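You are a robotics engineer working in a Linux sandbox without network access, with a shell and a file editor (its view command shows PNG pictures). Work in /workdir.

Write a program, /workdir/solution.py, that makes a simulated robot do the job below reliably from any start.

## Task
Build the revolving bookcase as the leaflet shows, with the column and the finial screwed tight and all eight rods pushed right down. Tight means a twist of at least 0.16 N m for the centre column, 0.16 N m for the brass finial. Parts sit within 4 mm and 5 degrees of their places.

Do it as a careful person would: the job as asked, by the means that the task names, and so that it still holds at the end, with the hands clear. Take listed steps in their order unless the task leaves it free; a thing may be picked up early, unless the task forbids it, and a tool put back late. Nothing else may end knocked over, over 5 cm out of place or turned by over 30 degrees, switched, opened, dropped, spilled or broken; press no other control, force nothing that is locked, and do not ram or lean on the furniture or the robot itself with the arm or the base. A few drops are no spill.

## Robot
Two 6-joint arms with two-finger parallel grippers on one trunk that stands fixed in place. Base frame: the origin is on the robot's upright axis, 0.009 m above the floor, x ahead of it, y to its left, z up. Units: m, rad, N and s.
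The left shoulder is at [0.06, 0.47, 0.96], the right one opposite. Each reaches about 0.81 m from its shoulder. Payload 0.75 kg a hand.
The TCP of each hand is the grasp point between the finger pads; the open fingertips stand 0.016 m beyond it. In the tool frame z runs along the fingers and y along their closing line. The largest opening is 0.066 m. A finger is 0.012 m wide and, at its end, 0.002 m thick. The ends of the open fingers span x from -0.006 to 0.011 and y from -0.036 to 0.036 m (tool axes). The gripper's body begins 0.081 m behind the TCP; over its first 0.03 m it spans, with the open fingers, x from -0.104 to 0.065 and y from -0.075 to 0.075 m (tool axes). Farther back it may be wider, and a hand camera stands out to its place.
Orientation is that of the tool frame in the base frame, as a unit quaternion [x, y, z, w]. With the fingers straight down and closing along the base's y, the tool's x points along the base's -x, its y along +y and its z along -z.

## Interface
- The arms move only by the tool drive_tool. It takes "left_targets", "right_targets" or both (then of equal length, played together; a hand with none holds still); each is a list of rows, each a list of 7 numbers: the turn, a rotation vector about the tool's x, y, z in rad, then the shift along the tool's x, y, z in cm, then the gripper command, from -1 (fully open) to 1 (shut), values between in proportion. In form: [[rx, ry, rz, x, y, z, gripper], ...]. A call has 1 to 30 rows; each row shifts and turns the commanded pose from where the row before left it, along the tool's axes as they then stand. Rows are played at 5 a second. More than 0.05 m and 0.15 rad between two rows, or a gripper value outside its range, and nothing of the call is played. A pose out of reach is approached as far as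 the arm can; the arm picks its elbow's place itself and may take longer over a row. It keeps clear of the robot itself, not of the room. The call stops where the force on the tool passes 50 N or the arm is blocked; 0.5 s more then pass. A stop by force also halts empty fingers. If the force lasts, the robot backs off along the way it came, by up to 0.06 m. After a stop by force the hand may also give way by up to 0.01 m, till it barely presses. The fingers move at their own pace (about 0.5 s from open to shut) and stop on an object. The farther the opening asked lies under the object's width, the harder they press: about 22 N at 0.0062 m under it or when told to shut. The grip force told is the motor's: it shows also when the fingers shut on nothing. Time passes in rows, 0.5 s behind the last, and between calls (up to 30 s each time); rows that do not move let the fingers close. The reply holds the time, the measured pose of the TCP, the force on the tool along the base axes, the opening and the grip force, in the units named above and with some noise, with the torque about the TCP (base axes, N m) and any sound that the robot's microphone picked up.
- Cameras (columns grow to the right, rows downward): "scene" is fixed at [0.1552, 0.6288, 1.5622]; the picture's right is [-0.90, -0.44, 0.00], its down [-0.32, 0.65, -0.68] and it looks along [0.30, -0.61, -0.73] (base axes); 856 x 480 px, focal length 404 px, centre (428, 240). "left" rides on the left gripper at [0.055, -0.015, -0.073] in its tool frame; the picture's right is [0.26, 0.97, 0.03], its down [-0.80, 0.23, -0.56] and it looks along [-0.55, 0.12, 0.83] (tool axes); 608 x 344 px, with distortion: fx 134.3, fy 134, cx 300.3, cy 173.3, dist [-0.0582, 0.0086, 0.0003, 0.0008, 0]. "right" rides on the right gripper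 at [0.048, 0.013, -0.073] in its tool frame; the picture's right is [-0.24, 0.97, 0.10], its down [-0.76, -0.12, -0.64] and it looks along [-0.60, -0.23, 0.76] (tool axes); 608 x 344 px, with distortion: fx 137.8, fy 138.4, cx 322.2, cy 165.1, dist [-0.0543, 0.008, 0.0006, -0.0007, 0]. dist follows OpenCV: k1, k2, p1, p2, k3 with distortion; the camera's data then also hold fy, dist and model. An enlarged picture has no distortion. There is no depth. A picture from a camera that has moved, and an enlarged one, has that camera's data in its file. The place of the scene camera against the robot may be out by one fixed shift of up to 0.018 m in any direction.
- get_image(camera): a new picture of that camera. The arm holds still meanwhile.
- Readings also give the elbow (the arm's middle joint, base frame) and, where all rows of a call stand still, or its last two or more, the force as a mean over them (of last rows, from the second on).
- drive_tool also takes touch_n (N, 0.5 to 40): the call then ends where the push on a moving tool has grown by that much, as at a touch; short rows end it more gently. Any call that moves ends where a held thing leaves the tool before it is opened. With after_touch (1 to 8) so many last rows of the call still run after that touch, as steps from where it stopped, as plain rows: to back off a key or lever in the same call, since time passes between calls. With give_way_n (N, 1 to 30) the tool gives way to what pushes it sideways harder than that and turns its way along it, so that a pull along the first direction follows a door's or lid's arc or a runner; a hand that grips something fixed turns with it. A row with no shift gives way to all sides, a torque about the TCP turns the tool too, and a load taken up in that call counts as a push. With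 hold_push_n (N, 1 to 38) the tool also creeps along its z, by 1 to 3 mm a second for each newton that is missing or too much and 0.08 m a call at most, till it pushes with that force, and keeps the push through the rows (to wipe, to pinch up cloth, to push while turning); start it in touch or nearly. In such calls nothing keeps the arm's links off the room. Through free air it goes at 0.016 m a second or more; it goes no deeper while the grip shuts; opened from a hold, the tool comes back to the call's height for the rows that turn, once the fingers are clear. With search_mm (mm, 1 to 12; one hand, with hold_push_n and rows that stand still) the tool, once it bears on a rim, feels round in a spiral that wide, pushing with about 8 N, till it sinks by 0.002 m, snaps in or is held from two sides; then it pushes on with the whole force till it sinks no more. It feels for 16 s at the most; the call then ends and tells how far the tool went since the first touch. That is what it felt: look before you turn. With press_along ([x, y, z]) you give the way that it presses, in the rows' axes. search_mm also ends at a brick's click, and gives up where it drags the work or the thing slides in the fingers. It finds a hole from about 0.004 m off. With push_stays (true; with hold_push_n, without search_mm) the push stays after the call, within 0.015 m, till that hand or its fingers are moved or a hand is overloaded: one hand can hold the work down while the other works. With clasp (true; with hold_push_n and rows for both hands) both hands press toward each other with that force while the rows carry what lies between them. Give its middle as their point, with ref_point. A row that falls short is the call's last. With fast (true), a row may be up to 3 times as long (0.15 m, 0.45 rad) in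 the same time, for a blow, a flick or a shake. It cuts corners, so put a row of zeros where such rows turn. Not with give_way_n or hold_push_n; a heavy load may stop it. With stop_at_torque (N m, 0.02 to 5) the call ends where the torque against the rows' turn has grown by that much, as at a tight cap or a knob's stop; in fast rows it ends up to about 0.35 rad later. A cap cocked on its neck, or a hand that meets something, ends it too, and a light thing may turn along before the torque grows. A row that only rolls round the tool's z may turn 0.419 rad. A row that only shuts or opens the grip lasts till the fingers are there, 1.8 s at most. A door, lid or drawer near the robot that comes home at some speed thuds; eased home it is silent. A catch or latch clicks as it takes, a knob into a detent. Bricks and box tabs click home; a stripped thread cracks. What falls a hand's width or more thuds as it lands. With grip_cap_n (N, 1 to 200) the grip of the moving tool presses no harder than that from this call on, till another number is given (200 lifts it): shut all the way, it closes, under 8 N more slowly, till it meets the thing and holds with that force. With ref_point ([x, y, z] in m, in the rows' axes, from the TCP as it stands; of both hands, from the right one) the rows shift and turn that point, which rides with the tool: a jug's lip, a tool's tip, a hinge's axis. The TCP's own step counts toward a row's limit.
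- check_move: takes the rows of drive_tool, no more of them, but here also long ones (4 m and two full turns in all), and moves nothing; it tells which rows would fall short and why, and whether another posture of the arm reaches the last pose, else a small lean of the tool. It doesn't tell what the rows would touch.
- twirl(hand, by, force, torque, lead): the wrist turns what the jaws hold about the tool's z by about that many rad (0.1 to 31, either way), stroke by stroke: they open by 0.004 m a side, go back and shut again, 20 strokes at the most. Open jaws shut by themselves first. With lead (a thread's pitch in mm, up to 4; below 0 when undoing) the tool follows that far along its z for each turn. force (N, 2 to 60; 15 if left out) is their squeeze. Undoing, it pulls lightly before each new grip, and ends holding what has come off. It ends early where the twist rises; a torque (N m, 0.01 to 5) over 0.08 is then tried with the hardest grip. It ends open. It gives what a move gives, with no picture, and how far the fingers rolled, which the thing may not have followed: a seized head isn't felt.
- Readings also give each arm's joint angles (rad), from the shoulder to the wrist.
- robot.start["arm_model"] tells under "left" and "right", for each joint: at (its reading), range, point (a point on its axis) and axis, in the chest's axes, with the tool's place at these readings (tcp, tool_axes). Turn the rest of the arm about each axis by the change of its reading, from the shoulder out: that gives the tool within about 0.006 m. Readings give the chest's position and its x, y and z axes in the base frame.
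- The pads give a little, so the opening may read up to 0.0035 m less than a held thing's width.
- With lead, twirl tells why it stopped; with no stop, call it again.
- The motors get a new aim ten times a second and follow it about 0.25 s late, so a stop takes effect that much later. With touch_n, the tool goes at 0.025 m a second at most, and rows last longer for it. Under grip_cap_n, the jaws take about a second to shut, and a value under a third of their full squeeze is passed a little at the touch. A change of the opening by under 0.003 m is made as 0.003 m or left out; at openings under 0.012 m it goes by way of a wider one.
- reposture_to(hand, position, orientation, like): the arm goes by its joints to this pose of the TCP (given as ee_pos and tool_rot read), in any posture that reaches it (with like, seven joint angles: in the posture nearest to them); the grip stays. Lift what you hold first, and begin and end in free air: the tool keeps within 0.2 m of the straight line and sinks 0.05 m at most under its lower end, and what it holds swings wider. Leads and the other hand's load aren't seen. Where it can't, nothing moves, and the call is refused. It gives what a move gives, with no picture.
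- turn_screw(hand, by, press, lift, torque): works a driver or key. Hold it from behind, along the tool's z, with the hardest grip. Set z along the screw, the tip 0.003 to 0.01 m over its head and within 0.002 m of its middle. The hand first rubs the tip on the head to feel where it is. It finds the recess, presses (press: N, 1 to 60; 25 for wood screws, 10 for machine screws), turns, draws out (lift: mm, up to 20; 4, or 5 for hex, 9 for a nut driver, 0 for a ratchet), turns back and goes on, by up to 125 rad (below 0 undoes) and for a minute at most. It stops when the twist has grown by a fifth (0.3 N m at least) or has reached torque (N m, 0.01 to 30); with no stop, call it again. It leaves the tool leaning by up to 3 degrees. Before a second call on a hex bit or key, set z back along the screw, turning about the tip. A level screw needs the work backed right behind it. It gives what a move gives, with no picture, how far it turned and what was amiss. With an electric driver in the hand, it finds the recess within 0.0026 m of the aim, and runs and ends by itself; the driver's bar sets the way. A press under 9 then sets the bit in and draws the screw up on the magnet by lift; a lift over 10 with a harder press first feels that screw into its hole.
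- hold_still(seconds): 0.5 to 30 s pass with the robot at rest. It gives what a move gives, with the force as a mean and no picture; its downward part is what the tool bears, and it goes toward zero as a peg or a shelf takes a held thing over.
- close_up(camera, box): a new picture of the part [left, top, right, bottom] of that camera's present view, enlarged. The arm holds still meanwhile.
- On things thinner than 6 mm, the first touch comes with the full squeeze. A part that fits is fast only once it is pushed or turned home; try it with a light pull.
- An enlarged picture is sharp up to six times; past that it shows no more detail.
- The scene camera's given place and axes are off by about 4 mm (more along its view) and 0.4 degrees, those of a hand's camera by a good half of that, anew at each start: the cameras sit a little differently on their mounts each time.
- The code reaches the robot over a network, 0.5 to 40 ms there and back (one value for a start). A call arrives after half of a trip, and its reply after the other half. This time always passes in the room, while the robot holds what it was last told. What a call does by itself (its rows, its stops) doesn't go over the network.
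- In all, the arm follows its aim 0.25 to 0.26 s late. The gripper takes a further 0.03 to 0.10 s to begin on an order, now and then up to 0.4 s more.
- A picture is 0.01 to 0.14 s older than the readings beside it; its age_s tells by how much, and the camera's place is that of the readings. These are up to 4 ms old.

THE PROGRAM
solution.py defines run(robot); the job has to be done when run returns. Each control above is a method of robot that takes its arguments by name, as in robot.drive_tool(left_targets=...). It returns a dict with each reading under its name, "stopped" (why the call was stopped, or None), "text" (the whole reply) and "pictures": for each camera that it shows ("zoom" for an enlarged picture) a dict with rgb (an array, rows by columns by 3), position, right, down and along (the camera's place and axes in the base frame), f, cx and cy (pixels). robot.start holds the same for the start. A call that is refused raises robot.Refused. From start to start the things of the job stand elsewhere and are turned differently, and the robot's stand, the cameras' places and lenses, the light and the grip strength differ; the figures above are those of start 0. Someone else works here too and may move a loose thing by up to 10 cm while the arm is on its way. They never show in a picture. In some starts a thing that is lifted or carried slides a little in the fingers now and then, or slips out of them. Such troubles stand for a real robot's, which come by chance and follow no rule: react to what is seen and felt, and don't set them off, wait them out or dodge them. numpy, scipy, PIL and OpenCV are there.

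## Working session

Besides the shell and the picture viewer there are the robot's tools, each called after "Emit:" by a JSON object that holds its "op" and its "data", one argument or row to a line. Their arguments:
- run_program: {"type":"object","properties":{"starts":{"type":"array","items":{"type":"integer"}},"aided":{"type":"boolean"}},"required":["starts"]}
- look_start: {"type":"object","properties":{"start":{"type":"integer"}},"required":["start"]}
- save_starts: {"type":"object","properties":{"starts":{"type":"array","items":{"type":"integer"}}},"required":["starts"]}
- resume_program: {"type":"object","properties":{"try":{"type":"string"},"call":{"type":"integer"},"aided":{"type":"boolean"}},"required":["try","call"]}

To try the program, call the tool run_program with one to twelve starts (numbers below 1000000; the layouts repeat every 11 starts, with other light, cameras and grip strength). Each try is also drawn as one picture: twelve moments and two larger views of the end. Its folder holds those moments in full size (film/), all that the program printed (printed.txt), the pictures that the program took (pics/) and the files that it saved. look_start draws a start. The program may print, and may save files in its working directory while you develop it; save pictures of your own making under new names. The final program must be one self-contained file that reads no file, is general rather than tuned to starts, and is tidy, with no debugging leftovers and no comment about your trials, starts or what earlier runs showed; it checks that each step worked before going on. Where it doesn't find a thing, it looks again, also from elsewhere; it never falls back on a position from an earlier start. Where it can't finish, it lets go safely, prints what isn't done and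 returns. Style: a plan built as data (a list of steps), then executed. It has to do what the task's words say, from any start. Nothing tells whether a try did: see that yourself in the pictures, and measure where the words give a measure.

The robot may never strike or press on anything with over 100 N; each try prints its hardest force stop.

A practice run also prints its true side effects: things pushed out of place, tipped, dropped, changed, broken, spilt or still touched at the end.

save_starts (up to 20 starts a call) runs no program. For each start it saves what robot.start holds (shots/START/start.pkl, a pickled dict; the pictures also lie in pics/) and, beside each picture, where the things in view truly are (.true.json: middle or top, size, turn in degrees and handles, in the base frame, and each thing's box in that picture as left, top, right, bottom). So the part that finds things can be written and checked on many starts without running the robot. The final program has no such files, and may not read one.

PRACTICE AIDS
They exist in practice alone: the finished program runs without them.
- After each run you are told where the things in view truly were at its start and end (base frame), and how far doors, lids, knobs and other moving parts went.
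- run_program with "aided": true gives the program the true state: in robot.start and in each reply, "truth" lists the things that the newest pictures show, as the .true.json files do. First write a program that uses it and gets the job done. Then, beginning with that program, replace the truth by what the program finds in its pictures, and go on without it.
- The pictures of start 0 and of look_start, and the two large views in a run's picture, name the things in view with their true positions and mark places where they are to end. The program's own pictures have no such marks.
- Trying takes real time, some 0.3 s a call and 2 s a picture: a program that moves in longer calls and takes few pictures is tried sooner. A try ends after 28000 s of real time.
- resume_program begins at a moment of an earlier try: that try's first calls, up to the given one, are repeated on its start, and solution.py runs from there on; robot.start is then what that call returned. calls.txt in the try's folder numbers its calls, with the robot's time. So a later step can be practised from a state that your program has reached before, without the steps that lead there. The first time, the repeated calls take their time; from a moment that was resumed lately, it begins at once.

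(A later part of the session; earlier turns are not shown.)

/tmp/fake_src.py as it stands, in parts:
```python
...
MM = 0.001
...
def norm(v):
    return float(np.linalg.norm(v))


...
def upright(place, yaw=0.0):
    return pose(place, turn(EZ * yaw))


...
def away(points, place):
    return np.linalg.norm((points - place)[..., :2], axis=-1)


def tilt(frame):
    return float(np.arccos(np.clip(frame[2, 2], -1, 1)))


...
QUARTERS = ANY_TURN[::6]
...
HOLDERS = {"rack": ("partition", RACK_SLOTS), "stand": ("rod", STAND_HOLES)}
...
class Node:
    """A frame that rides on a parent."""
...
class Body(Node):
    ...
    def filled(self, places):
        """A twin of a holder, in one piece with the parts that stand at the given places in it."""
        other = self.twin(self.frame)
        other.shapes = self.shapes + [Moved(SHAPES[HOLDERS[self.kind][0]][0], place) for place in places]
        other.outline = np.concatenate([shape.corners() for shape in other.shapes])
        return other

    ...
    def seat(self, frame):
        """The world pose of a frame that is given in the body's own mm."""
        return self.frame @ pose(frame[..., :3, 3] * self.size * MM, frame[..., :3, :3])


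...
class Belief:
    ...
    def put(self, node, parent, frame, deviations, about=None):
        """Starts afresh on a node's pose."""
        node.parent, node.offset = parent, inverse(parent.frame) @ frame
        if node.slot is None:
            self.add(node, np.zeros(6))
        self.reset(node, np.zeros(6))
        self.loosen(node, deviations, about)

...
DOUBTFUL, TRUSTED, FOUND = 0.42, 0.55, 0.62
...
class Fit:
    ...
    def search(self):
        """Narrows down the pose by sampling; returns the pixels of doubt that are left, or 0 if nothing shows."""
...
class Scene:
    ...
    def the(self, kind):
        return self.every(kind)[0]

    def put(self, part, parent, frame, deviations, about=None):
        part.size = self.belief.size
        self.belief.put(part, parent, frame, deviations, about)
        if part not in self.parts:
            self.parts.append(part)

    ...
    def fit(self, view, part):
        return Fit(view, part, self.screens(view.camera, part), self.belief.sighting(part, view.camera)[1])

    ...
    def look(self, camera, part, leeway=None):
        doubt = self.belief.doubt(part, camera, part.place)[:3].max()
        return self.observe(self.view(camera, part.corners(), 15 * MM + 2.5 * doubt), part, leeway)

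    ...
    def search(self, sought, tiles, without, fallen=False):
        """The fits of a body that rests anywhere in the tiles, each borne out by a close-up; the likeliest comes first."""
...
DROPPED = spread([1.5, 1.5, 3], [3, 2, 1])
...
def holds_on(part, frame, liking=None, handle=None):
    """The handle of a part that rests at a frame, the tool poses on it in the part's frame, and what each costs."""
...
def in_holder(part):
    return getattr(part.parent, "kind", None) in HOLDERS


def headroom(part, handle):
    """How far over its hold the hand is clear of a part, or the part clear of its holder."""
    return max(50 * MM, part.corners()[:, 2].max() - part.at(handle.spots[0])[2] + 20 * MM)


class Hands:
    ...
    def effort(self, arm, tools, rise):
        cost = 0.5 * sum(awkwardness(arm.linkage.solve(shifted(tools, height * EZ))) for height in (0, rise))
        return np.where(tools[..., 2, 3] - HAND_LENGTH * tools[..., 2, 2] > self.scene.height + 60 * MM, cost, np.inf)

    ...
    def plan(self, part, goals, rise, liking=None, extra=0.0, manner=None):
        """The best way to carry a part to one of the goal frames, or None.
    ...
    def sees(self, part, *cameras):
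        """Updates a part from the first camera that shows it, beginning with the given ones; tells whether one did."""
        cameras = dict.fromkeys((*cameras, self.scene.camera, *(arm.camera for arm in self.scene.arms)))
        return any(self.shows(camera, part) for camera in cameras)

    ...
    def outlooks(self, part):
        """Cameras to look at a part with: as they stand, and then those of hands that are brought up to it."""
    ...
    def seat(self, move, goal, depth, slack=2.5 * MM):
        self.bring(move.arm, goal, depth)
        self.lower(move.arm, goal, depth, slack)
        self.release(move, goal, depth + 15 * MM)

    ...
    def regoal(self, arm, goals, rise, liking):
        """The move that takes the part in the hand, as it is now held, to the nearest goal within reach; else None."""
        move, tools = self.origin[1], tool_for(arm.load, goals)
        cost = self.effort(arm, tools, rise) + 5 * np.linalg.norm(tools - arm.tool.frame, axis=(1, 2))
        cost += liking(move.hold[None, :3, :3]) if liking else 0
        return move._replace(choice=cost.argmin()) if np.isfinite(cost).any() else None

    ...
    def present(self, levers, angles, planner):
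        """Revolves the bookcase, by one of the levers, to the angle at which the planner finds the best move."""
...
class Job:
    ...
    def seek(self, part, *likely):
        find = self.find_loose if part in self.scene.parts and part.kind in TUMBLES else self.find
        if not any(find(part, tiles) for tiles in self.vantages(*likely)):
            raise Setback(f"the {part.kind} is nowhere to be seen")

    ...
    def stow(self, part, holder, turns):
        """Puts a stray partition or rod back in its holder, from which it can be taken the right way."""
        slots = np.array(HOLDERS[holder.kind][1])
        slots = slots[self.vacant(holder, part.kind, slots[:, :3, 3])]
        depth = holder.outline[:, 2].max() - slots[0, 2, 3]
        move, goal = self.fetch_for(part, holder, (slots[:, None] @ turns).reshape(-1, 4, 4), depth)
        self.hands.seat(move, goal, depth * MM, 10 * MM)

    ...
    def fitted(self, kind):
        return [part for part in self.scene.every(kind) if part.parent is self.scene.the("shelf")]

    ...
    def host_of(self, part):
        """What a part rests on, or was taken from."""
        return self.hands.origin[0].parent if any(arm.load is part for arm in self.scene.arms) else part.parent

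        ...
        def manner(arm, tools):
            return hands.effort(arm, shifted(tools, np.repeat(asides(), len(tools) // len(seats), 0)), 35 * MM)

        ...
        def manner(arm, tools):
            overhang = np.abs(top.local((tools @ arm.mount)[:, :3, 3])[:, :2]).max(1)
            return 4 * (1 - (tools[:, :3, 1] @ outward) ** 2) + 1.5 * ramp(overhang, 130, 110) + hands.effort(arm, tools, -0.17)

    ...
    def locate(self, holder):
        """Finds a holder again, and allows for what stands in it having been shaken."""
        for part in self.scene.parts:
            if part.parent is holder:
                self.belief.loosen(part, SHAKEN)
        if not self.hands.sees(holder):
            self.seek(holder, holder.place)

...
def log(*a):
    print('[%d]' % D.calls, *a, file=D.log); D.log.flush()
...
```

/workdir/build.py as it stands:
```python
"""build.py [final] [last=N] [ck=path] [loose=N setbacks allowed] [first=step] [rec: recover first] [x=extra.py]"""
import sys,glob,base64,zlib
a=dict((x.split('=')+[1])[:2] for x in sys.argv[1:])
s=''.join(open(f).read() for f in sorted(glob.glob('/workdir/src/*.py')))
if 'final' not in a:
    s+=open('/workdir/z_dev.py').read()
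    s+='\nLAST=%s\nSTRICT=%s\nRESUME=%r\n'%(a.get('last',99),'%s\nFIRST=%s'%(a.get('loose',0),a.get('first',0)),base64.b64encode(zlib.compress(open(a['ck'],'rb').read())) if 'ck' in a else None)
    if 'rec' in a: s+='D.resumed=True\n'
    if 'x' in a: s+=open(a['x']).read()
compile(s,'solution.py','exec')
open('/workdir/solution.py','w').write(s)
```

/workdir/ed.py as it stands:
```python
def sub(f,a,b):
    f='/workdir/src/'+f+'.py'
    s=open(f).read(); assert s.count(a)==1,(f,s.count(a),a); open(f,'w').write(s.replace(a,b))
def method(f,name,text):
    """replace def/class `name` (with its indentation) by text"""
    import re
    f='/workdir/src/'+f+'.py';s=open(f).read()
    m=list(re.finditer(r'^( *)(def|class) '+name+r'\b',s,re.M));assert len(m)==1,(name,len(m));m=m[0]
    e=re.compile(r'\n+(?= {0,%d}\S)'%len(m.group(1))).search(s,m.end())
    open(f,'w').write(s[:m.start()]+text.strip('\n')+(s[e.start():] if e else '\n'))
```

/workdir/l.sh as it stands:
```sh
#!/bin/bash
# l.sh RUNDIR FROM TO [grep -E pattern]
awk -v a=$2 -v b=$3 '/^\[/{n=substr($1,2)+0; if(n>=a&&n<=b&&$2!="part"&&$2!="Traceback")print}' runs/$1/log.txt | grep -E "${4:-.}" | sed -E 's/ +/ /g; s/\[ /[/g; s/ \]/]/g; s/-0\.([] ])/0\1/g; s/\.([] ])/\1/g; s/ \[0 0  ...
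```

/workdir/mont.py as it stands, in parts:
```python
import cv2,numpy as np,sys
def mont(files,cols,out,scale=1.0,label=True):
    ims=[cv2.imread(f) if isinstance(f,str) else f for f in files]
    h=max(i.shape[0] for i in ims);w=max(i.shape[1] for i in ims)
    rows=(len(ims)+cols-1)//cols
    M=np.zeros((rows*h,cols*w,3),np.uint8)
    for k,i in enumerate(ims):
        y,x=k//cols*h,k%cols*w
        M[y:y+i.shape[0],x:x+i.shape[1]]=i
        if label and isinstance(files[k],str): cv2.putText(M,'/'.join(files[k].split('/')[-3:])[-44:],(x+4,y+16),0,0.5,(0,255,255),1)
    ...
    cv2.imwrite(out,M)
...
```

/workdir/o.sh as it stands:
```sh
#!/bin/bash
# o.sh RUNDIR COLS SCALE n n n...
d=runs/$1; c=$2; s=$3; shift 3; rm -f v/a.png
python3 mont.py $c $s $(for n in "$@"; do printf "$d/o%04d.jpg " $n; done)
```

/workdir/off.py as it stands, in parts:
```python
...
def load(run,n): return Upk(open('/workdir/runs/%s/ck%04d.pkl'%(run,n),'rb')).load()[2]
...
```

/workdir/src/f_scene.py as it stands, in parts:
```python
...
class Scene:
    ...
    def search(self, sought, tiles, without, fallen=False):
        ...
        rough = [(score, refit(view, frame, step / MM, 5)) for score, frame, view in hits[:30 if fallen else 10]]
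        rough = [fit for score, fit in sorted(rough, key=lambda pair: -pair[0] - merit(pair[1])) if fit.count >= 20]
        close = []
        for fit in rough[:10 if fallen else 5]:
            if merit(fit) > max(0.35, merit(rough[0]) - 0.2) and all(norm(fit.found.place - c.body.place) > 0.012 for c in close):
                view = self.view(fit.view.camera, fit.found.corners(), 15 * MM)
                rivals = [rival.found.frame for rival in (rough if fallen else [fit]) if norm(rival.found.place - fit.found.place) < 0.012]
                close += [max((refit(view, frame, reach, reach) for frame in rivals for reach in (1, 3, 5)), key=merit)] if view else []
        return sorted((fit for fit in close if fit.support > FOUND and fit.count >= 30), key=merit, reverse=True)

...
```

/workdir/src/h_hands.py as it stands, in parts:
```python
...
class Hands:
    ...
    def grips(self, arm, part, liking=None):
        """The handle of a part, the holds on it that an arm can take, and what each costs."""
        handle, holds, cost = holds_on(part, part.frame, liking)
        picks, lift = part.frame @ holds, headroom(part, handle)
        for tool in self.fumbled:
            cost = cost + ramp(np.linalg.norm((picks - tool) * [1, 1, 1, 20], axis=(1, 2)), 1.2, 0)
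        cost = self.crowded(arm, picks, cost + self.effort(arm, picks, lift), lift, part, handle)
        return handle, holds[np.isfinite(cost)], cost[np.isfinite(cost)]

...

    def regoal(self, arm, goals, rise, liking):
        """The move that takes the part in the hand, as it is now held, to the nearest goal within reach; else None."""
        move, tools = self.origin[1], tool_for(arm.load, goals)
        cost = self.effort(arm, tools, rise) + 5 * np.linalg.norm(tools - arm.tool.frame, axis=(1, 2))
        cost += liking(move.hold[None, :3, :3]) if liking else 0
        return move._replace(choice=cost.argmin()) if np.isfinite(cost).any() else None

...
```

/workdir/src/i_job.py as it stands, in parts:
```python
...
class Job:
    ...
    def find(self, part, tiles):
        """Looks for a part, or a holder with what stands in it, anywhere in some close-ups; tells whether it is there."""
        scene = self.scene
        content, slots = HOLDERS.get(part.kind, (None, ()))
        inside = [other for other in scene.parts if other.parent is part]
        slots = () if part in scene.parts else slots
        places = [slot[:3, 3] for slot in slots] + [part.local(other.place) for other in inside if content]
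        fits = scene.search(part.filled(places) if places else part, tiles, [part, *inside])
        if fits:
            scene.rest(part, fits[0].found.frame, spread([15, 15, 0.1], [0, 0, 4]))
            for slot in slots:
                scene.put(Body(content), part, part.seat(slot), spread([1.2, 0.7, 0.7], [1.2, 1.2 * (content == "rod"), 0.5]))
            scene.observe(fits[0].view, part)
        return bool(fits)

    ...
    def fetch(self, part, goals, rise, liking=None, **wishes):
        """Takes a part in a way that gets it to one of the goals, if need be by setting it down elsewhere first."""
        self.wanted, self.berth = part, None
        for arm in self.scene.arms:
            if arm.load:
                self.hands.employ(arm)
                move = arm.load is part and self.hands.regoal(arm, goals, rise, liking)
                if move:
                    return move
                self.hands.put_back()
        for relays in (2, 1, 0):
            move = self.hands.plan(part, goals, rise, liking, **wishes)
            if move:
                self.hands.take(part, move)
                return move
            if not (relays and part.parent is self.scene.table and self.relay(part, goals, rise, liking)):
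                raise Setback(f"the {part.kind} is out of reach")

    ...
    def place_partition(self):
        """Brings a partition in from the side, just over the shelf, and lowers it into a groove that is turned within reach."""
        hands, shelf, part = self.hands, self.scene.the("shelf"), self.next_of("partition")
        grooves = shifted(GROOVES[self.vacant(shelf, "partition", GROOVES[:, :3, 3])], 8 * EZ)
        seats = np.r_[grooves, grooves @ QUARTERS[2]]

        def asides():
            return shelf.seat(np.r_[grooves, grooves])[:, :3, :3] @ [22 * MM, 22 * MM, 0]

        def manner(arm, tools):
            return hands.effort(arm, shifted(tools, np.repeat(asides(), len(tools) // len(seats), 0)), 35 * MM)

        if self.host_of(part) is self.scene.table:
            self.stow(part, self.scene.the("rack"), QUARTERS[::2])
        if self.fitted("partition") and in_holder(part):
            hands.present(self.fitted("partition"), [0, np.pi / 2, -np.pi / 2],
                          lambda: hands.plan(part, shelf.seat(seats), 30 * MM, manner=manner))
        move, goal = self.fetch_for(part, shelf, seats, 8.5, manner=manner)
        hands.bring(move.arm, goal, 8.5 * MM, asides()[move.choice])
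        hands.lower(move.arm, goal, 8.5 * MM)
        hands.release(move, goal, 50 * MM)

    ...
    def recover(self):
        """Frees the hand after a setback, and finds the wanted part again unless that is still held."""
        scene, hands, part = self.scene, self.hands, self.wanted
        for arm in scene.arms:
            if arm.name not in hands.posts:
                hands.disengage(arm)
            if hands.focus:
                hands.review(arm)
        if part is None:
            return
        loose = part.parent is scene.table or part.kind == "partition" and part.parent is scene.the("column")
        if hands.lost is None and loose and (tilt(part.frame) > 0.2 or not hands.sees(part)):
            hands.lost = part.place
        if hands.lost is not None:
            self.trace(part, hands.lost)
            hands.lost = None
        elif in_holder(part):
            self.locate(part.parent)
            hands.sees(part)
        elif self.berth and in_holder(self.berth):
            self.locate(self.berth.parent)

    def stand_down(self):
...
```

```bash
cd /workdir && cp -r src bak/src_045 && cat > /tmp/e.py <<'E'
from ed import *
sub('h_hands','''        handle, holds, cost = holds_on(part, part.frame, liking)
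        picks, lift = part.frame @ holds, headroom(part, handle)
''','''        frame = upright(part.place, part.yaw) if in_holder(part) else part.frame
        handle, holds, cost = holds_on(part, frame, liking)
        picks, lift = frame @ holds, headroom(part, handle)
''')
sub('f_scene','''        return sorted((fit for fit in close if fit.support > FOUND and fit.count >= 30), key=merit, reverse=True)''',
'''        least = 100 if sought.kind in HOLDERS else 30
        return sorted((fit for fit in close if fit.support > FOUND and fit.count >= least), key=merit, reverse=True)''')
sub('i_job','''        fits = scene.search(part.filled(places) if places else part, tiles, [part, *inside])
        if fits:
''','''        fits = scene.search(part.filled(places), tiles, [part, *inside])
        if content and inside and not fits:
            fits = scene.search(part, tiles, [part, *inside])
        if fits:
''')
sub('i_job','''        if self.host_of(part) is self.scene.table:
            self.stow(part, self.scene.the("rack"), QUARTERS[::2])
        if self.fitted("partition") and in_holder(part):
            hands.present(self.fitted("partition"), [0, np.pi / 2, -np.pi / 2],
                          lambda: hands.plan(part, shelf.seat(seats), 30 * MM, manner=manner))
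''','''        def planner():
            return hands.plan(part, shelf.seat(seats), 30 * MM, manner=manner)

        if self.host_of(part) is self.scene.table and not planner():
            self.stow(part, self.scene.the("rack"), QUARTERS[::2])
        if self.fitted("partition") and in_holder(part):
            hands.present(self.fitted("partition"), [0, np.pi / 2, -np.pi / 2], planner)
''')
method('i_job','trace','''
    def rests_in(self, part, seat):
        """Whether a part is seen in a seat, before two pictures show the seat empty."""
        denials = 0
        self.scene.put(part, seat.parent, seat.frame, DROPPED)
        for camera in self.hands.outlooks(part):
            share = self.scene.look(camera, part)
            denials += share is not None and share < 0.25
            if (share or 0) > 0.7 or denials == 2:
                return denials < 2
            self.scene.put(part, seat.parent, seat.frame, DROPPED)
        return False

    def trace(self, part, place):
        """Finds a part that went missing at a place: back where it came from, where it was to go, or lying about."""
        seats = [seat for seat in (self.hands.origin and self.hands.origin[0], self.berth) if seat and seat.parent in self.scene.parts]
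        if not any(away(seat.place, place) < 20 * MM and self.rests_in(part, seat) for seat in seats):
            self.seek(part, place)
''')
sub('i_job','''        loose = part.parent is scene.table or part.kind == "partition" and part.parent is scene.the("column")
        if hands.lost is None and loose and (tilt(part.frame) > 0.2 or not hands.sees(part)):
            hands.lost = part.place
        if hands.lost is not None:
            self.trace(part, hands.lost)
            hands.lost = None
        elif in_holder(part):
            self.locate(part.parent)
            hands.sees(part)
        elif self.berth and in_holder(self.berth):
            self.locate(self.berth.parent)
''','''        for holder in {node.parent for node in (part, self.berth) if node and in_holder(node)}:
            self.locate(holder)
        loose = part.parent is scene.table or part.kind == "partition" and part.parent is scene.the("column")
        if hands.lost is None and in_holder(part):
            hands.lost, self.berth = part.place, Node(part.offset, part.parent)
        elif hands.lost is None and loose and (tilt(part.frame) > 0.2 or not hands.sees(part)):
            hands.lost = part.place
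        if hands.lost is not None:
            self.trace(part, hands.lost)
            hands.lost = None
''')
E
PYTHONPATH=/workdir python3 /tmp/e.py && python3 build.py ck=runs/042_start1001/ck0652.pkl rec last=12 loose=6
```

```text
(no output)
```

Emit:
{"op": "resume_program", "data": {
  "try": "042_start1001",
  "call": 652
}}

```text
start 1001: the program ran to its end; ended at 1134 s after 42 calls; force stops 0; side effects: rv wall2 is still touched; picture: runs/046_start1001/film.png
truly, at the start (base frame, m): bookcase foot middle [0.53, -0.109, 0.774], turned 161.0 degrees; bearing ring middle [0.274, -0.015, 0.735], turned -139.0 degrees; grooved shelf middle [0.351, 0.274, 0.75], turned -85.0 degrees; partition middle [0.539, 0.309, 0.815], turned -80.0 degrees; partition middle [0.585, 0.318, 0.815], turned -80.0 degrees; partition middle [0.563, 0.175, 0.815], turned -80.0 degrees; partition middle [0.609, 0.183, 0.815], turned -80.0 degrees; top board middle [0.333, -0.352, 0.744], turned -92.0 degrees; gallery rod middle [0.514, -0.269, 0.828], turned -77.0 degrees; gallery rod middle [0.558, -0.259, 0.828], turned -77.0 degrees; gallery rod middle [0.525, -0.316, 0.828], turned -77.0 degrees; gallery rod middle [0.569, -0.306, 0.828], turned -77.0 degrees; gallery rod middle [0.537, -0.364, 0.828], turned -77.0 degrees; gallery rod middle [0.58, -0.354, 0.828], turned -77.0 degrees; gallery rod middle [0.548, -0.412, 0.828], turned -77.0 degrees; gallery rod middle [0.591, -0.401, 0.828], turned -77.0 degrees
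truly, at the end (base frame, m): bookcase foot middle [0.343, 0.025, 0.774], turned 162.0 degrees; grooved shelf middle [0.343, 0.025, 0.785], turned 156.0 degrees; partition middle [0.293, 0.02, 0.852], turned -24.0 degrees; partition middle [0.337, 0.075, 0.852], turned -114.0 degrees; partition middle [0.532, 0.209, 0.934], turned -80.0 degrees; partition middle [0.616, 0.184, 0.815], turned -80.0 degrees; top board middle [0.333, -0.352, 0.744], turned -92.0 degrees; gallery rod middle [0.514, -0.269, 0.828], turned -77.0 degrees; gallery rod middle [0.558, -0.259, 0.828], turned -77.0 degrees; gallery rod middle [0.525, -0.316, 0.828], turned -77.0 degrees; gallery rod middle [0.569, -0.306, 0.828], turned -77.0 degrees; gallery rod middle [0.537, -0.364, 0.828], turned -77.0 degrees; gallery rod middle [0.58, -0.354, 0.828], turned -77.0 degrees; gallery rod middle [0.548, -0.412, 0.828], turned -77.0 degrees; gallery rod middle [0.591, -0.401, 0.828], turned -77.0 degrees; centre column middle [0.343, 0.025, 0.887], turned -121.0 degrees
partition 3 in its groove: resumed
partition 3 in its groove: a pose is out of reach
partition 3 in its groove: a pose is out of reach
partition 3 in its groove: a pose is out of reach
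partition 3 in its groove: a pose is out of reach
partition 3 in its groove: a pose is out of reach
partition 3 in its groove: a pose is out of reach
FAILED Abort('a pose is out of reach')
```

```bash
cd /workdir && ./l.sh 046_start1001 640 720 | head -60
```

```text
[654] glide left [561.4 184.4 942.3] miss [2.3 -2.5 2.6] [-.6 -.9 .2] F [-6 3.3 -1.9] w 7.0 
[656] obs scene shelf .64 (.64 n110 s.3) (.67 n110 s.4) [-.1 .1 0] [0 0 .3]
[656] obs right shelf .83 (.83 n274 s.9) [.1 -.2 0] [0 0 -.2]
[658] obs scene shelf .62 (.62 n110 s.4) (.64 n110 s.5) [-.1 .2 0] [0 0 .2]
[658] obs left shelf .78 (.78 n146 s.8) [.1 -.1 0] [0 0 -.2]
[658] STEP 10 partition 3 in its groove t 1112 cpu 1
[658] SETBACK a pose is out of reach travel <- bring <- place_partition <- slot_partition <- act
[660] glide left [553.8 189.8 946.6] miss [1.1 -1.2 .8] [-.4 -.4 -.3] F [3.8 -2.3 -1] w 7.0 
[662] obs scene shelf .66 (.66 n100 s.4) (.70 n101 s.4) [-.1 .2 0] [0 0 .3]
[662] obs right shelf .84 (.84 n275 s1.0) [.1 -.3 0] [0 0 -.3]
[664] obs scene shelf .67 (.67 n100 s.4) (.69 n101 s.5) [-.1 .3 0] [0 0 .3]
[664] obs left shelf .77 (.77 n143 s1.0) [.2 -.3 0] [0 0 -.3]
[664] STEP 10 partition 3 in its groove t 1116 cpu 1
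[664] SETBACK a pose is out of reach travel <- bring <- place_partition <- slot_partition <- act
[666] glide left [547.6 194.5 963] miss [-.2 -2.1 3.1] [-.3 -.4 .1] F [5.7 -3.1 -.4] w 7.0 
[668] obs scene shelf .67 (.67 n108 s.5) (.70 n107 s.6) [-.2 0 0] [0 0 .1]
[668] obs right shelf .84 (.84 n275 s.9) [.1 -.1 0] [0 0 -.2]
[670] obs scene shelf .66 (.66 n108 s.5) (.72 n108 s.6) [-.2 .1 0] [0 0 .1]
[670] obs left shelf .79 (.79 n147 s.8) [.1 -.1 0] [0 0 -.1]
[670] STEP 10 partition 3 in its groove t 1119 cpu 1
[670] SETBACK a pose is out of reach travel <- bring <- place_partition <- slot_partition <- act
[672] glide left [548.1 196.5 971.3] miss [-.5 -1.5 -1.4] [0 .1 .2] F [-5.8 3.5 -2.7] w 7.0 
[674] obs scene shelf .64 (.64 n103 s.4) (.65 n102 s.5) [0 .3 0] [0 0 .2]
[674] obs right shelf .84 (.84 n275 s.9) [.1 -.2 0] [0 0 -.2]
[676] obs scene shelf .65 (.65 n103 s.4) (.65 n105 s.5) [-.1 .3 0] [0 0 .3]
[676] obs left shelf .76 (.76 n146 s1.0) [-.1 -.3 0] [0 0 -.2]
[676] STEP 10 partition 3 in its groove t 1123 cpu 2
[676] SETBACK a pose is out of reach travel <- bring <- place_partition <- slot_partition <- act
[678] glide left [542.3 201.5 991] miss [.6 -1.5 2.6] [-.2 -.2 -.3] F [6.1 -3.7 .2] w 7.0 
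[680] obs scene shelf .64 (.64 n112 s.5) (.69 n112 s.6) [0 0 .1]
[680] obs right shelf .84 (.84 n275 s.8) [.1 0 0] [0 0 -.1]
[682] obs scene shelf .71 (.71 n113 s.4) (.72 n112 s.6) [-.1 .1 0] [0 0 .1]
[682] obs left shelf .77 (.77 n139 s.6) [.1 -.1 0] [0 0 -.1]
[682] STEP 10 partition 3 in its groove t 1127 cpu 2
[682] SETBACK a pose is out of reach travel <- bring <- place_partition <- slot_partition <- act
[684] glide left [535.8 206.9 997.7] miss [-.9 -.6 .4] [.1 .1 0] F [6.2 -3.8 .1] w 7.0 
[686] obs scene shelf .69 (.69 n134 s.3) (.73 n135 s.4) [0 .1 0]
[686] obs right shelf .84 (.84 n275 s.7) [.1 0 0] [0 0 -.1]
[688] obs scene shelf .69 (.69 n138 s.3) (.70 n137 s.3) [0 0 .1]
[688] obs left shelf .79 (.79 n131 s.4) [0 0 -.1]
[688] STEP 10 partition 3 in its groove t 1130 cpu 2
[688] SETBACK a pose is out of reach travel <- bring <- place_partition <- slot_partition <- act
[690] glide left [529.6 212.3 1013.2] miss [.5 -2.1 -.1] [-.1 -.2 -.2] F [5.7 -3.3 .3] w 7.0 
[692] obs scene shelf .71 (.71 n139 s.3) (.71 n139 s.4) [0 .1 0]
[692] obs right shelf .84 (.84 n275 s.5) [.1 0 0]
[694] obs scene shelf .72 (.72 n139 s.3) (.72 n139 s.4) [-.1 0 0]
[694] obs left shelf .79 (.79 n128 s.4) [.1 0 0]
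[694] STEP 10 partition 3 in its groove t 1134 cpu 3
[694] SETBACK a pose is out of reach travel <- bring <- place_partition <- slot_partition <- act
[694] STATE size .9737 table 731.1 site [341.9 32 730.8]
[694] END t 1134 cpu 3
```

```bash
cd /workdir && cat > /tmp/e.py <<'E'
from ed import *
sub('h_hands','''    def regoal(self, arm, goals, rise, liking):''','''    def regoal(self, arm, goals, rise, liking=None, extra=0.0, manner=None):''')
sub('h_hands','''        cost = self.effort(arm, tools, rise) + 5 * np.linalg.norm(tools - arm.tool.frame, axis=(1, 2))
        cost += liking(move.hold[None, :3, :3]) if liking else 0
''','''        cost = extra + self.effort(arm, tools, rise) + 5 * np.linalg.norm(tools - arm.tool.frame, axis=(1, 2))
        cost += (liking(move.hold[None, :3, :3]) if liking else 0) + (manner(arm, tools) if manner else 0)
''')
sub('i_job','self.hands.regoal(arm, goals, rise, liking)','self.hands.regoal(arm, goals, rise, liking, **wishes)')
E
PYTHONPATH=/workdir python3 /tmp/e.py && cat runs/045_start1001/calls.txt | sed -n '650,664p' | cut -c1-150; ls runs/045_start1001/ck*; python3 build.py ck=runs/045_start1001/ck0662.pkl rec last=12 loose=6
```

```text
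650 1103.6 s drive_tool
651 1105.1 s drive_tool
652 1109.1 s drive_tool
653 1110.0 s drive_tool
654 1111.5 s drive_tool
655 1115.6 s drive_tool
656 1115.7 s close_up
657 1115.7 s close_up
658 1115.9 s close_up
659 1115.9 s close_up
660 1116.1 s close_up
661 1116.2 s close_up
662 1116.3 s close_up
663 1118.6 s drive_tool
664 1118.6 s close_up
runs/045_start1001/ck0662.pkl
runs/045_start1001/ck0721.pkl
runs/045_start1001/ck0760.pkl
runs/045_start1001/ck0789.pkl
runs/045_start1001/ck0795.pkl
runs/045_start1001/ck0806.pkl
runs/045_start1001/ck0811.pkl
runs/045_start1001/ck0821.pkl
runs/045_start1001/ck0826.pkl
runs/045_start1001/ck0837.pkl
runs/045_start1001/ck0842.pkl
runs/045_start1001/ck0852.pkl
runs/045_start1001/ck0857.pkl
runs/045_start1001/ck0868.pkl
runs/045_start1001/ck0872.pkl
```

Emit:
{"op": "resume_program", "data": {
  "try": "045_start1001",
  "call": 662
}}

```text
start 1001: the program ran to its end; ended at 1358 s after 177 calls; force stops 0; side effects: none; picture: runs/047_start1001/film.png
truly, at the start (base frame, m): bookcase foot middle [0.53, -0.109, 0.774], turned 161.0 degrees; bearing ring middle [0.274, -0.015, 0.735], turned -139.0 degrees; grooved shelf middle [0.351, 0.274, 0.75], turned -85.0 degrees; partition middle [0.539, 0.309, 0.815], turned -80.0 degrees; partition middle [0.585, 0.318, 0.815], turned -80.0 degrees; partition middle [0.563, 0.175, 0.815], turned -80.0 degrees; partition middle [0.609, 0.183, 0.815], turned -80.0 degrees; top board middle [0.333, -0.352, 0.744], turned -92.0 degrees; gallery rod middle [0.514, -0.269, 0.828], turned -77.0 degrees; gallery rod middle [0.558, -0.259, 0.828], turned -77.0 degrees; gallery rod middle [0.525, -0.316, 0.828], turned -77.0 degrees; gallery rod middle [0.569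, -0.306, 0.828], turned -77.0 degrees; gallery rod middle [0.537, -0.364, 0.828], turned -77.0 degrees; gallery rod middle [0.58, -0.354, 0.828], turned -77.0 degrees; gallery rod middle [0.548, -0.412, 0.828], turned -77.0 degrees; gallery rod middle [0.591, -0.401, 0.828], turned -77.0 degrees
truly, at the end (base frame, m): bookcase foot middle [0.343, 0.025, 0.774], turned 162.0 degrees; grooved shelf middle [0.342, 0.026, 0.785], turned 67.0 degrees; partition middle [0.336, 0.075, 0.852], turned -114.0 degrees; partition middle [0.392, 0.031, 0.852], turned 157.0 degrees; partition middle [0.348, -0.024, 0.852], turned -113.0 degrees; partition middle [0.292, 0.02, 0.852], turned -23.0 degrees; top board middle [0.333, -0.352, 0.744], turned -92.0 degrees; gallery rod middle [0.514, -0.269, 0.828], turned -77.0 degrees; gallery rod middle [0.558, -0.259, 0.828], turned -77.0 degrees; gallery rod middle [0.525, -0.316, 0.828], turned -77.0 degrees; gallery rod middle [0.569, -0.306, 0.828], turned -77.0 degrees; gallery rod middle [0.537, -0.364, 0.828], turned -77.0 degrees; gallery rod middle [0.58, -0.354, 0.828], turned -77.0 degrees; gallery rod middle [0.548, -0.412, 0.828], turned -77.0 degrees; gallery rod middle [0.591, -0.401, 0.828], turned -77.0 degrees; centre column middle [0.343, 0.025, 0.887], turned -121.0 degrees
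partition 3 in its groove: resumed
partition 3 in its groove: a pose is out of reach
The bookcase is built.
```

```bash
cd /workdir && ./l.sh 047_start1001 640 720 | grep -v 'obs .* shelf' | head -50
```

```text
[664] jaws left 44.0 moved [.3 -.1 4.2] F [1.4 -.9 -.4]
[665] glide left [556.7 187.9 961.3] miss [.1 -.2 -15] [.5 .9 -.1] F [-2.5 1.4 -.3] w 44.0 
[670] obs scene rack .06 (.06 n286 s3.2) (.50 n290 s.6)
[671] obs left rack .02 (.02 n67 s.1) (.22 n63 s1.2)
[672] obs right rack .07 (.07 n192 s.2) (.39 n192 s.6)
[673] travel left [485 268.7 1097.7] miss [-4 -.6 8.5] q [-25 25 48 -1 105 -35] cpu .0
[676] search rack ('.63', array([580.1, 254.3, 730.9]), 100, 0, .967)
[676] obs left rack .16 (.16 n203 s1.3)
[677] obs left partition .96 (.96 n146 s1.2) [-.1 -.3 .3] [-.8 3.5 .1]
[677] STEP 10 partition 3 in its groove t 1127 cpu 2
[677] take partition [568.5 183.6 736.7] left 1.36 dir [0 -9 -100] [3 1.1 143.4]
[677] SETBACK a pose is out of reach travel <- seize <- take <- fetch <- fetch_for <- place_partition <- slot_partition <- act
[679] jaws left 54.0 moved [.3 0 -.8] F [3.1 -1.6 1.7]
[680] glide left [481 273.6 1136.7] miss [.7 -.7 1] [-.6 -.7 -.2] F [-5.1 2 -3.7] w 54.0 
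[685] obs scene rack .52 (.52 n280 s.8) (.52 n280 s.2)
[686] obs left rack .48 (.48 n199 s.6) (.17 n192 s1.1)
[687] obs right rack .45 (.45 n192 s.6) (.38 n190 s.2)
[688] travel left [491.7 291.6 1096] miss [1.1 .3 -.4] q [-23 21 54 -1 101 -14] cpu .0
[691] search rack
[691] search rack
[693] travel left [80.9 230.9 1020] miss [0 1.4 -1] q [-85 -22 119 -2 81 1] cpu .0
[695] travel right [80.9 -230.9 1020] miss [-.1 1.8 5.3] q [85 -24 122 2 83 0] cpu .0
[697] search rack ('.67', array([580.3, 255.2, 731.1]), 100, 0, .97)
[697] obs scene rack .51 (.51 n215 s.1)
[698] obs left partition .54 (.54 n49 s.7)
[699] obs scene partition .54 (.68 n189 s1.6)
[700] obs right partition hidden (.00 n0 s.0)
[702] travel right [385.1 -293.8 955.2] miss [3.1 -2.3 5.1] q [-5 24 117 75 94 -118] cpu .0
[704] travel left [403.3 212 1081.3] miss [.7 .6 8.6] q [-45 4 86 17 76 -35] cpu .0
[705] obs left partition .97 (.97 n114 s1.0) [.6 -1.4 .2] [-.9 2.7 -.7]
[705] STEP 10 partition 3 in its groove t 1173 cpu 5
[705] take partition [569.6 183.2 736.6] left 1.44 dir [-17 0 -98] [-.7 0 143.8]
[706] travel left [576.8 184.8 930.2] miss [174.1 -26.4 -142.3] q [-45 4 86 17 76 -35] cpu .0
[707] obs left partition .00 (.00 n126 s.0) (.03 n142 s1.4)
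[708] obs scene partition .77 (.77 n235 s1.5) [-.1 0 -.5] [0 .4 .3]
[709] ! drive_tool {} ['left hand out of reach, approached as far as the arm can: row 10 (row 10: the arm is stretched; short by .004 m and .017 rad)']
[710] ! drive_tool {} ['left hand out of reach, approached as far as the arm can: row 1 (row 1: the arm is stretched; short by .004 m and .017 rad)']
[710] glide left [577.7 184.8 914.6] miss [-4.5 -5.1 3.9] [2.7 -2.3 1.4] F [1.8 .1 .3] w 31.8 
[711] glide left [577.7 184.8 914.6] miss [2 0 1.5] [.8 -.9 1.2] F [7 -2.9 .4] w 31.8 
[712] obs left partition .92 (.92 n109 s1.3) [-.4 .1 -.3] [0 .2 .2]
[713] glide left [577.9 184.8 883.3] miss [-.9 .7 -5.3] [.6 0 .4] F [7 -3.1 .3] w 31.8 
[714] glide left [577.9 184.8 883.3] miss [0 .3 2.9] [0 -.1 0] F [7.5 -3.4 .1] w 31.8 
[715] obs left partition .95 (.95 n106 s.4) [0 0 -.1]
[715] trim 0 off [-.1 -.2 .9]
[716] jaws left 7.0 moved [0 0 .1] F [1.4 -.3 .1]
[717] glide left [570.9 188.4 930.3] miss [1.3 -1.2 3.3] [0 -.2 -.1] F [0 -.1 -2.4] w 7.0 
[718] obs left partition .54 (.69 n67 s3.1) (.63 n72 s1.8)
[719] obs scene partition .82 (.82 n214 s1.2) [2.1 -.6 .5] [-.1 -.8 -.4]
[720] obs right partition .87 (.87 n168 s1.6) [-.3 .4 .2] [.2 .2 .2]
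```

```bash
cd /workdir && python3 -c "
import pickle,numpy as np
np.set_printoptions(precision=3,suppress=True,linewidth=200)
for d in pickle.load(open('runs/047_start1001/data.pkl','rb')):
    if 703<=d['n']<=711: print(d['n'],d['h'],d['before'],d['aim'],d['q'])
"; sed -n '703,711p' runs/047_start1001/calls.txt; ./o.sh 047_start1001 3 0.7 670 676 685 686 687 697
```

```text
704 left [-1.476 -0.405  2.088 -0.034  1.419  0.028] [-0.782  0.067  1.492  0.295  1.327 -0.603] [-0.789  0.063  1.504  0.295  1.328 -0.604]
706 left [-0.785  0.081  1.497  0.297  1.327 -0.607] [-0.436  1.023  0.37  -0.226  1.7    0.958] [-0.789  0.066  1.501  0.295  1.331 -0.604]
710 left [-0.751  0.178  1.383  0.241  1.371 -0.445] [-0.435  1.012  0.443 -0.227  1.644  0.964] [-0.406  1.111  0.237 -0.291  1.758  0.981]
711 left [-0.416  1.083  0.316 -0.266  1.715  0.976] [-0.44   0.974  0.455 -0.223  1.636  0.957] [-0.432  0.995  0.453 -0.246  1.646  0.983]
703 1171.9 s drive_tool
704 1173.2 s drive_tool
705 1173.2 s close_up
706 1179.5 s drive_tool
707 1179.5 s close_up
708 1179.6 s close_up
709 1182.2 s drive_tool
710 1182.9 s drive_tool
711 1185.2 s drive_tool
```

View /workdir/v/a.png

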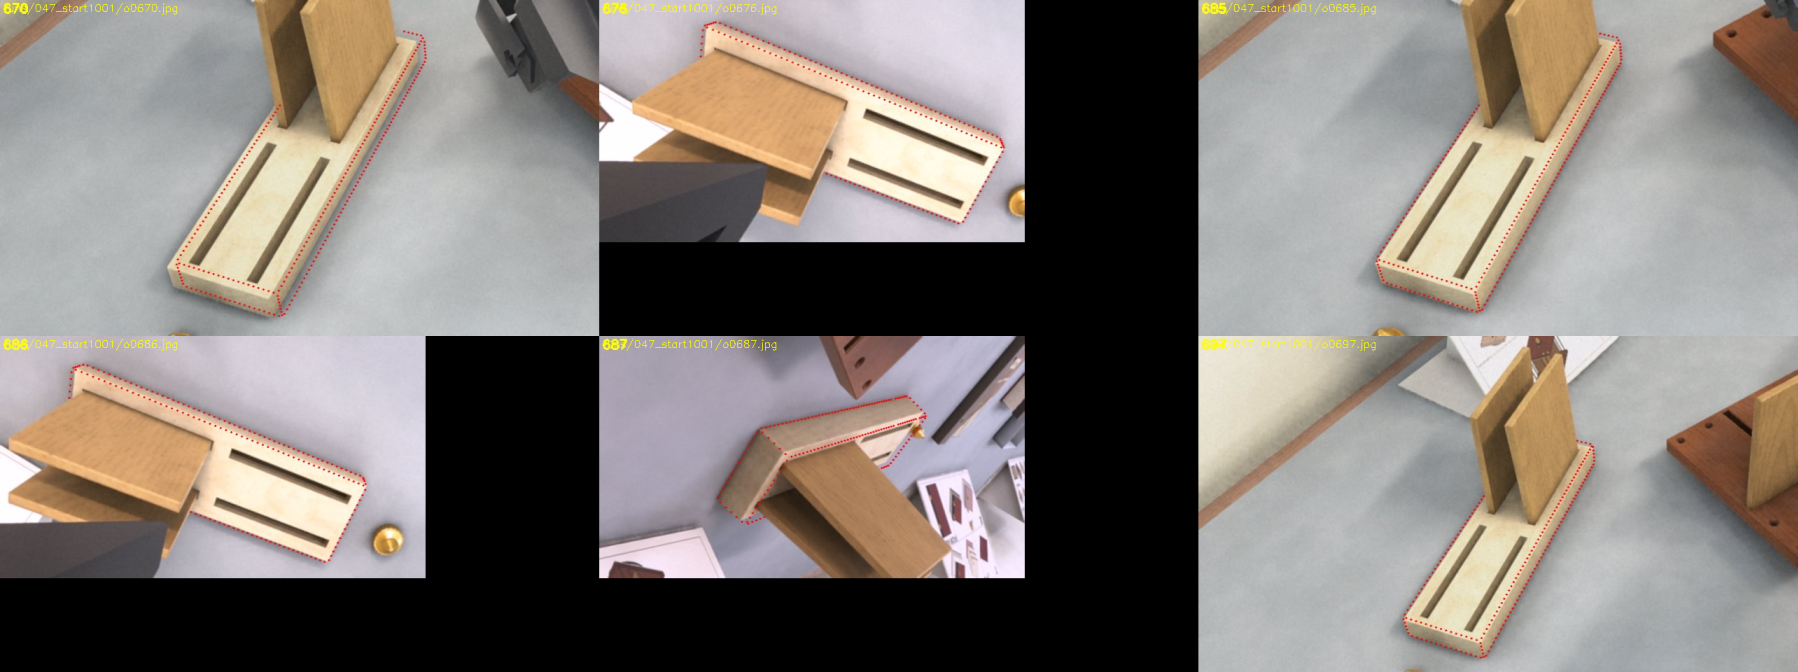

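```bash
cd /workdir && grep -c 'out of reach, approached' runs/0[34]*/log.txt | grep -v ':0'; python3 - <<'E'
import glob,re
for f in sorted(glob.glob('/workdir/runs/0[34]*_start*/log.txt')):
    for l in open(f):
        m=re.search(r'(travel|glide).*miss \[([^\]]*)\]',l)
        if m and max(abs(float(x)) for x in m[2].split())>30: print(f.split('/')[-2],re.sub(' +',' ',l)[:130].strip())
E
sed -n '/^class Fit/,/^class Sweep/p' src/c_vision.py
```

```text
runs/033_start204/log.txt:3
runs/039_start299/log.txt:1
runs/039_start302/log.txt:19
runs/040_start399/log.txt:28
runs/041_start498/log.txt:1
runs/047_start1001/log.txt:2
032_start109 [796] glide right [349.5 32.4 851.7] miss [ 5.6 9.3 38.7] [ 3.1 -1.5 -0.5] F [ 3.7 5.8 -15.5] w 37.6
033_start204 [1647] travel left [ 183.7 -127.5 892.3] miss [ -5.7 -115. 37.4] q [ -92. 32. 100. 64. 53. -118.] cpu 0.0
033_start204 [1822] travel left [ 206.5 -127.8 902.4] miss [ 7. -54.9 56.3] q [ -89. 40. 86. 62. 50. -111.] cpu 0.0
040_start399 [182] travel left [ 80.9 230.9 1020. ] miss [ 2.2 -99.5 -194.5] q [-165. -57. 108. 51. 116. -47.] cpu 0.1
040_start399 [211] travel left [487.5 28.9 806. ] miss [ 388.4 -289.8 -485.1] q [ 4. -48. 92. -59. 117. 44.] cpu 0.0
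040_start399 [218] glide left [457.4 27.9 790.9] miss [ 377. -290.1 -494.6] [29.3 8.5 33.3] F [-0.5 -0.6 1.8] w 63.8
040_start399 [225] glide left [457.4 27.9 790.9] miss [ 376.8 -290.9 -488.5] [29.2 8.8 32.6] F [-0.9 0.5 3. ] w 63.8
040_start399 [232] glide left [457.4 27.9 790.9] miss [ 381. -291.1 -486.7] [29.5 8.9 33.2] F [ 0.8 -0.1 2.7] w 63.8
040_start399 [239] glide left [457.4 27.9 790.9] miss [ 28.6 8.8 -42.2] [0.1 2.3 2.9] F [-3.1 3.5 0.5] w 63.8
041_start498 [183] travel left [ 80.9 230.9 1020. ] miss [ -0.4 -97.6 95.8] q [-93. -23. 142. 9. 78. -7.] cpu 0.1
042_start1006 [1393] glide right [213.3 -17.6 988.1] miss [ 2.8 -32.2 -50.3] [-6.6 0.8 0.9] F [-3. -0.7 47.5] w 4.3
042_start1006 [1405] glide right [211.9 -6.7 987.8] miss [ 2.1 -26.6 -50.4] [-6.4 0.9 0.6] F [-5.1 -5.6 45.4] w 4.3
042_start1006 [1428] glide right [209.7 3. 987.4] miss [ -0.9 -30.8 -51.7] [-6.7 1.2 0.5] F [-1. 1.8 40.7] w 4.3
042_start1006 [1451] glide right [207.6 17.4 987.1] miss [ -5. -26.5 -52.8] [-6.5 1.5 0.5] F [-1. -0.8 32.5] w 4.3
042_start1006 [1474] glide right [212.5 53.8 987.3] miss [ -2.4 -22.6 -50. ] [-5.7 1.2 0.4] F [-3.3 -7.1 26.5] w 4.3
047_start1001 [706] travel left [576.8 184.8 930.2] miss [ 174.1 -26.4 -142.3] q [-45. 4. 86. 17. 76. -35.] cpu 0.0
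class Fit:
    """Fits a body to a view, within the given covariance of its shift, turn and growth against the camera."""

    def __init__(self, view, body, others, covariance):
        self.view, self.body, self.others = view, body, others
        values, vectors = np.linalg.eigh(covariance)
        self.root = vectors * np.sqrt(np.maximum(values, 1e-14))
        self.guess = np.zeros(7)
        self.information, self.gradient = np.zeros((7, 7)), np.zeros(7)
        self.support, self.count = 0.0, 0
        spread = self.search()
        if spread:
            for width in np.geomspace(max(spread, 2.5), 1.5, 4) + body.play * view.f / norm(body.place - view.frame[:3, 3]):
                self.refine(width)
        self.found = self.placed()
        self.surprise = norm(self.guess)

    @property
    def sound(self):
        """Whether enough edges were found; it takes more of them to tip a body."""
        needed = TRUSTED + 0.2 * ramp(norm(self.found.axis - self.body.axis), 1 * DEG, 2.5 * DEG)
        return self.count >= 14 and self.support >= needed and self.surprise <= 6

    def placed(self):
        step = self.root @ self.guess
        return self.body.twin(nudged(self.body.frame, step[:6]), step[6])

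    def search(self):
        """Narrows down the pose by sampling; returns the pixels of doubt that are left, or 0 if nothing shows."""
        edges = Edges(self.view, self.body, self.others, 9.0)
        if len(edges) < 6:
            return 0
        moves = edges.jacobian(self.body.place) @ self.root
        doubt = np.percentile(np.linalg.norm(moves, axis=1), 90)
        edges.scan(np.clip(3.5 * doubt, 6, 160))
        random = np.random.default_rng(0)
        mean, root = np.zeros(7), 1.3 * np.eye(7)
        for blur in np.geomspace(max(0.5 * doubt, 1.5), max(0.06 * doubt, 1.2), 6) / edges.coarse:
            score = cv2.GaussianBlur(cv2.dilate(edges.score, np.ones((1, int(blur) * 2 + 1))), (int(blur) * 4 + 3, 1), 0.7 * blur)
            trials = mean + random.standard_normal((500, 7)) @ root.T
            index = np.rint((moves @ trials.T - edges.offsets[0]) / edges.coarse).astype(int)
            total = np.take_along_axis(score, index.clip(0, score.shape[1] - 1), 1).mean(0) - 0.004 * (trials ** 2).sum(1)
            best = trials[np.argsort(-total)[:40]]
            mean, root = best[:20].mean(0), np.linalg.cholesky(1.3 * np.cov(best.T) + 1e-6 * np.eye(7))
        self.guess = best[0]
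        return max(0.12 * doubt, 2.0)

    def refine(self, width):
        body = self.placed()
        edges = Edges(self.view, body, self.others)
        self.count = len(edges)
        if not self.count:
            self.support = 0.0
            return
        edges.scan(2.5 * width)
        offsets, score = edges.match(width)
        jacobian = edges.jacobian(body.place)
        # How thick a rod looks depends on what it mirrors, so its swell must not count toward its distance.
        mean = 0.9 * (body.kind == "rod") * score / (score.sum() + 1e-6)
        swell = mean @ offsets
        offsets, jacobian = offsets - swell, jacobian - mean @ jacobian
        moves, step = jacobian @ self.root, np.zeros(7)
        trust = np.where((edges.kind == CREASE) | (edges.material == STEEL), 0.3, 1.0)
        for _ in range(4):
            weight = trust * score / (1 + ((offsets - moves @ step) / (0.6 * width)) ** 2) ** 2
            step = np.linalg.solve(moves.T @ (moves * weight[:, None]) + np.eye(7), moves.T @ (weight * offsets) - self.guess)
        self.guess = self.guess + step
        rest = offsets - moves @ step
        self.information, self.gradient = jacobian.T @ (jacobian * weight[:, None]), jacobian.T @ (weight * rest)
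        slack = 1.0 + (0.25 * MM + body.play) * self.view.f / norm(edges.points.mean(0) - self.view.frame[:3, 3])
        self.support = np.average((np.abs(rest + 0.5 * swell) < slack) * ramp(score, 0.1, 0.35), weights=trust)


class Sweep:
```

```bash
cd /workdir && for r in 039_start299 039_start302 040_start399 041_start498; do grep 'out of reach, approached' runs/$r/log.txt | head -3 | sed -E 's/ +/ /g; s/hand out of reach, approached as far as the arm can//' | cut -c1-230; done; ./l.sh 041_start498 176 190; ./l.sh 040_start399 175 184; python3 -c "
import pickle,numpy as np
np.set_printoptions(precision=3,suppress=True,linewidth=200)
for d in pickle.load(open('runs/041_start498/data.pkl','rb')):
    if 175<=d['n']<=200 and d['h']=='left': print(d['n'],d['h'],d['before'],d['aim'],d['q'])
"; grep -h ' ! ' runs/04[0-2]*/log.txt | sed -E 's/^\[[0-9]+\] +//; s/[0-9.]+/N/g' | cut -c1-150 | sort | uniq -c | sort -rn | head -20
```

```text
[2226] ! drive_tool {} ["right : row 20 (row 20: the arm would meet the robot's body; short by 0.003 m and 0.0 rad)"]
[2355] ! drive_tool {} ["right : row 4 (row 4: the arm would meet the robot's body; short by 0.005 m and 0.0 rad)"]
[2356] ! drive_tool {} ["right : row 5 (row 5: the arm would meet the robot's body; short by 0.004 m and 0.0 rad)"]
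[2357] ! drive_tool {} ["right : row 5 (row 5: the arm would meet the robot's body; short by 0.004 m and 0.0 rad)"]
[181] ! drive_tool {} ['left : row 23 (row 23: joint 1 at its end (1 is at the shoulder); short by 0.006 m and 0.0 rad)']
[182] ! drive_tool {} ["left : row 1 (row 1: the arm can't take that pose from this posture; short by 0.008 m and 0.035 rad)"]
[208] ! drive_tool {} ['left : row 28 (row 28: joint 1 at its end (1 is at the shoulder); short by 0.008 m and 0.017 rad)']
[182] ! drive_tool {} ["left : row 19 (row 19: the arm would meet the robot's body; short by 0.004 m and 0.017 rad)"]
[177] jaws left 53.8 moved [-.1 -.9 .4] F [-.7 0 -.2]
[178] glide left [572.2 422.1 806.5] miss [.3 0 .2] [-.1 -.4 0] F [-.3 -.1 -2.3] w 53.8 
[179] obs left finial .98 (.98 n147 s1.2) [-.2 -.2 0]
[179] STEP 4 foot within reach t 322 cpu 31
[179] take foot [427.4 -104.3 737.1] right .07 dir [0 0 -100] [1.7 1 51]
[182] ! drive_tool {} ["left hand out of reach, approached as far as the arm can: row 19 (row 19: the arm would meet the robot's body; short by .004 m and .017 rad)"]
[183] travel left [80.9 230.9 1020] miss [-.4 -97.6 95.8] q [-93 -23 142 9 78 -7] cpu .1
[185] travel right [429.2 -103.3 846] miss [2.2 -.1 15.7] q [45 42 69 1 67 15] cpu .0
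[186] obs right foot .97 (.97 n245 s1.1) [0 0 -.1]
[187] glide right [429.1 -103.3 828.5] miss [3.2 -.5 2.9] [.4 -.2 -.2] F [3.8 3.8 -.9] w 44.1 
[188] obs right foot .97 (.97 n244 s.6)
[189] glide right [429.1 -103.3 792] miss [1.3 1.5 -.7] [.2 -.3 -.3] F [-.2 -.4 .9] w 44.1 
[190] obs right foot .95 (.95 n203 s.9) [0 0 -.1]
[176] jaws left 53.8 moved [0 -.1 0] F [1.1 .1 -.8]
[177] glide left [571.5 421 804.9] miss [1.5 .2 1.6] [0 -.4 .2] F [0 0 -2.2] w 53.8 
[178] obs left finial .98 (.98 n149 s1.0) [-.1 -.1 0]
[178] STEP 4 foot within reach t 305 cpu 27
[178] take foot [431.8 -103.9 737.4] right .1 dir [0 0 -100] [1.7 1 50.9]
[181] ! drive_tool {} ['left hand out of reach, approached as far as the arm can: row 23 (row 23: joint 1 at its end (1 is at the shoulder); short by .006 m and .0 rad)']
[182] ! drive_tool {} ["left hand out of reach, approached as far as the arm can: row 1 (row 1: the arm can't take that pose from this posture; short by .008 m and .035 r
[182] travel left [80.9 230.9 1020] miss [2.2 -99.5 -194.5] q [-165 -57 108 51 116 -47] cpu .1
[184] travel right [433.5 -102.9 846.2] miss [1.8 -2.2 4.4] q [45 41 69 2 67 15] cpu .0
175 left [ 0.007  0.735  1.589 -0.405  0.609  1.151] [ 0.002  0.751  1.6   -0.413  0.596  1.161] [ 0.003  0.719  1.588 -0.406  0.596  1.151]
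176 left [ 0.002  0.751  1.6   -0.413  0.596  1.161] [ 0.003  0.719  1.588 -0.406  0.596  1.151] [ 0.001  0.718  1.588 -0.399  0.595  1.136]
177 left [ 0.003  0.719  1.588 -0.406  0.596  1.151] [ 0.003  0.719  1.588 -0.406  0.596  1.151] [ 0.001  0.717  1.589 -0.405  0.596  1.15 ]
178 left [ 0.003  0.719  1.588 -0.406  0.596  1.151] [ 0.001  0.593  1.577 -0.35   0.703  1.079] [ 0.001  0.614  1.578 -0.346  0.707  1.076]
183 left [ 0.001  0.595  1.574 -0.346  0.708  1.075] [-1.462 -0.379  2.081 -0.007  1.431  0.077] [-1.618 -0.402  2.473  0.154  1.369 -0.117]
     40 ! drive_tool {} ['stops so far: N, the hardest at N N']
     16 ! drive_tool {} ['left hand out of reach, approached as far as the arm can: row N (row N: joint N at its end (N is at the shoulder); short by N m and 
     13 ! drive_tool {} ['stopped in row N (left hand): the held thing left the tool; the commanded pose is now the measured one']
     12 ! drive_tool {} ["left hand out of reach, approached as far as the arm can: row N (row N: the arm can't take that pose from this posture; short by N m
      5 ! drive_tool {} ['stopped in row N (right hand): the held thing left the tool; the commanded pose is now the measured one']
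      3 ! drive_tool {} ['stops so far: N, the hardest at N N', 'stopped in row N (right hand): the force on the tool passed its limit at N N (the readings ar
      3 ! drive_tool {} ['heard: thud', 'stopped in row N (right hand): the held thing left the tool; the commanded pose is now the measured one']
      1 ! drive_tool {} ["left hand out of reach, approached as far as the arm can: row N (row N: the arm would meet the robot's body; short by N m and N rad)
```

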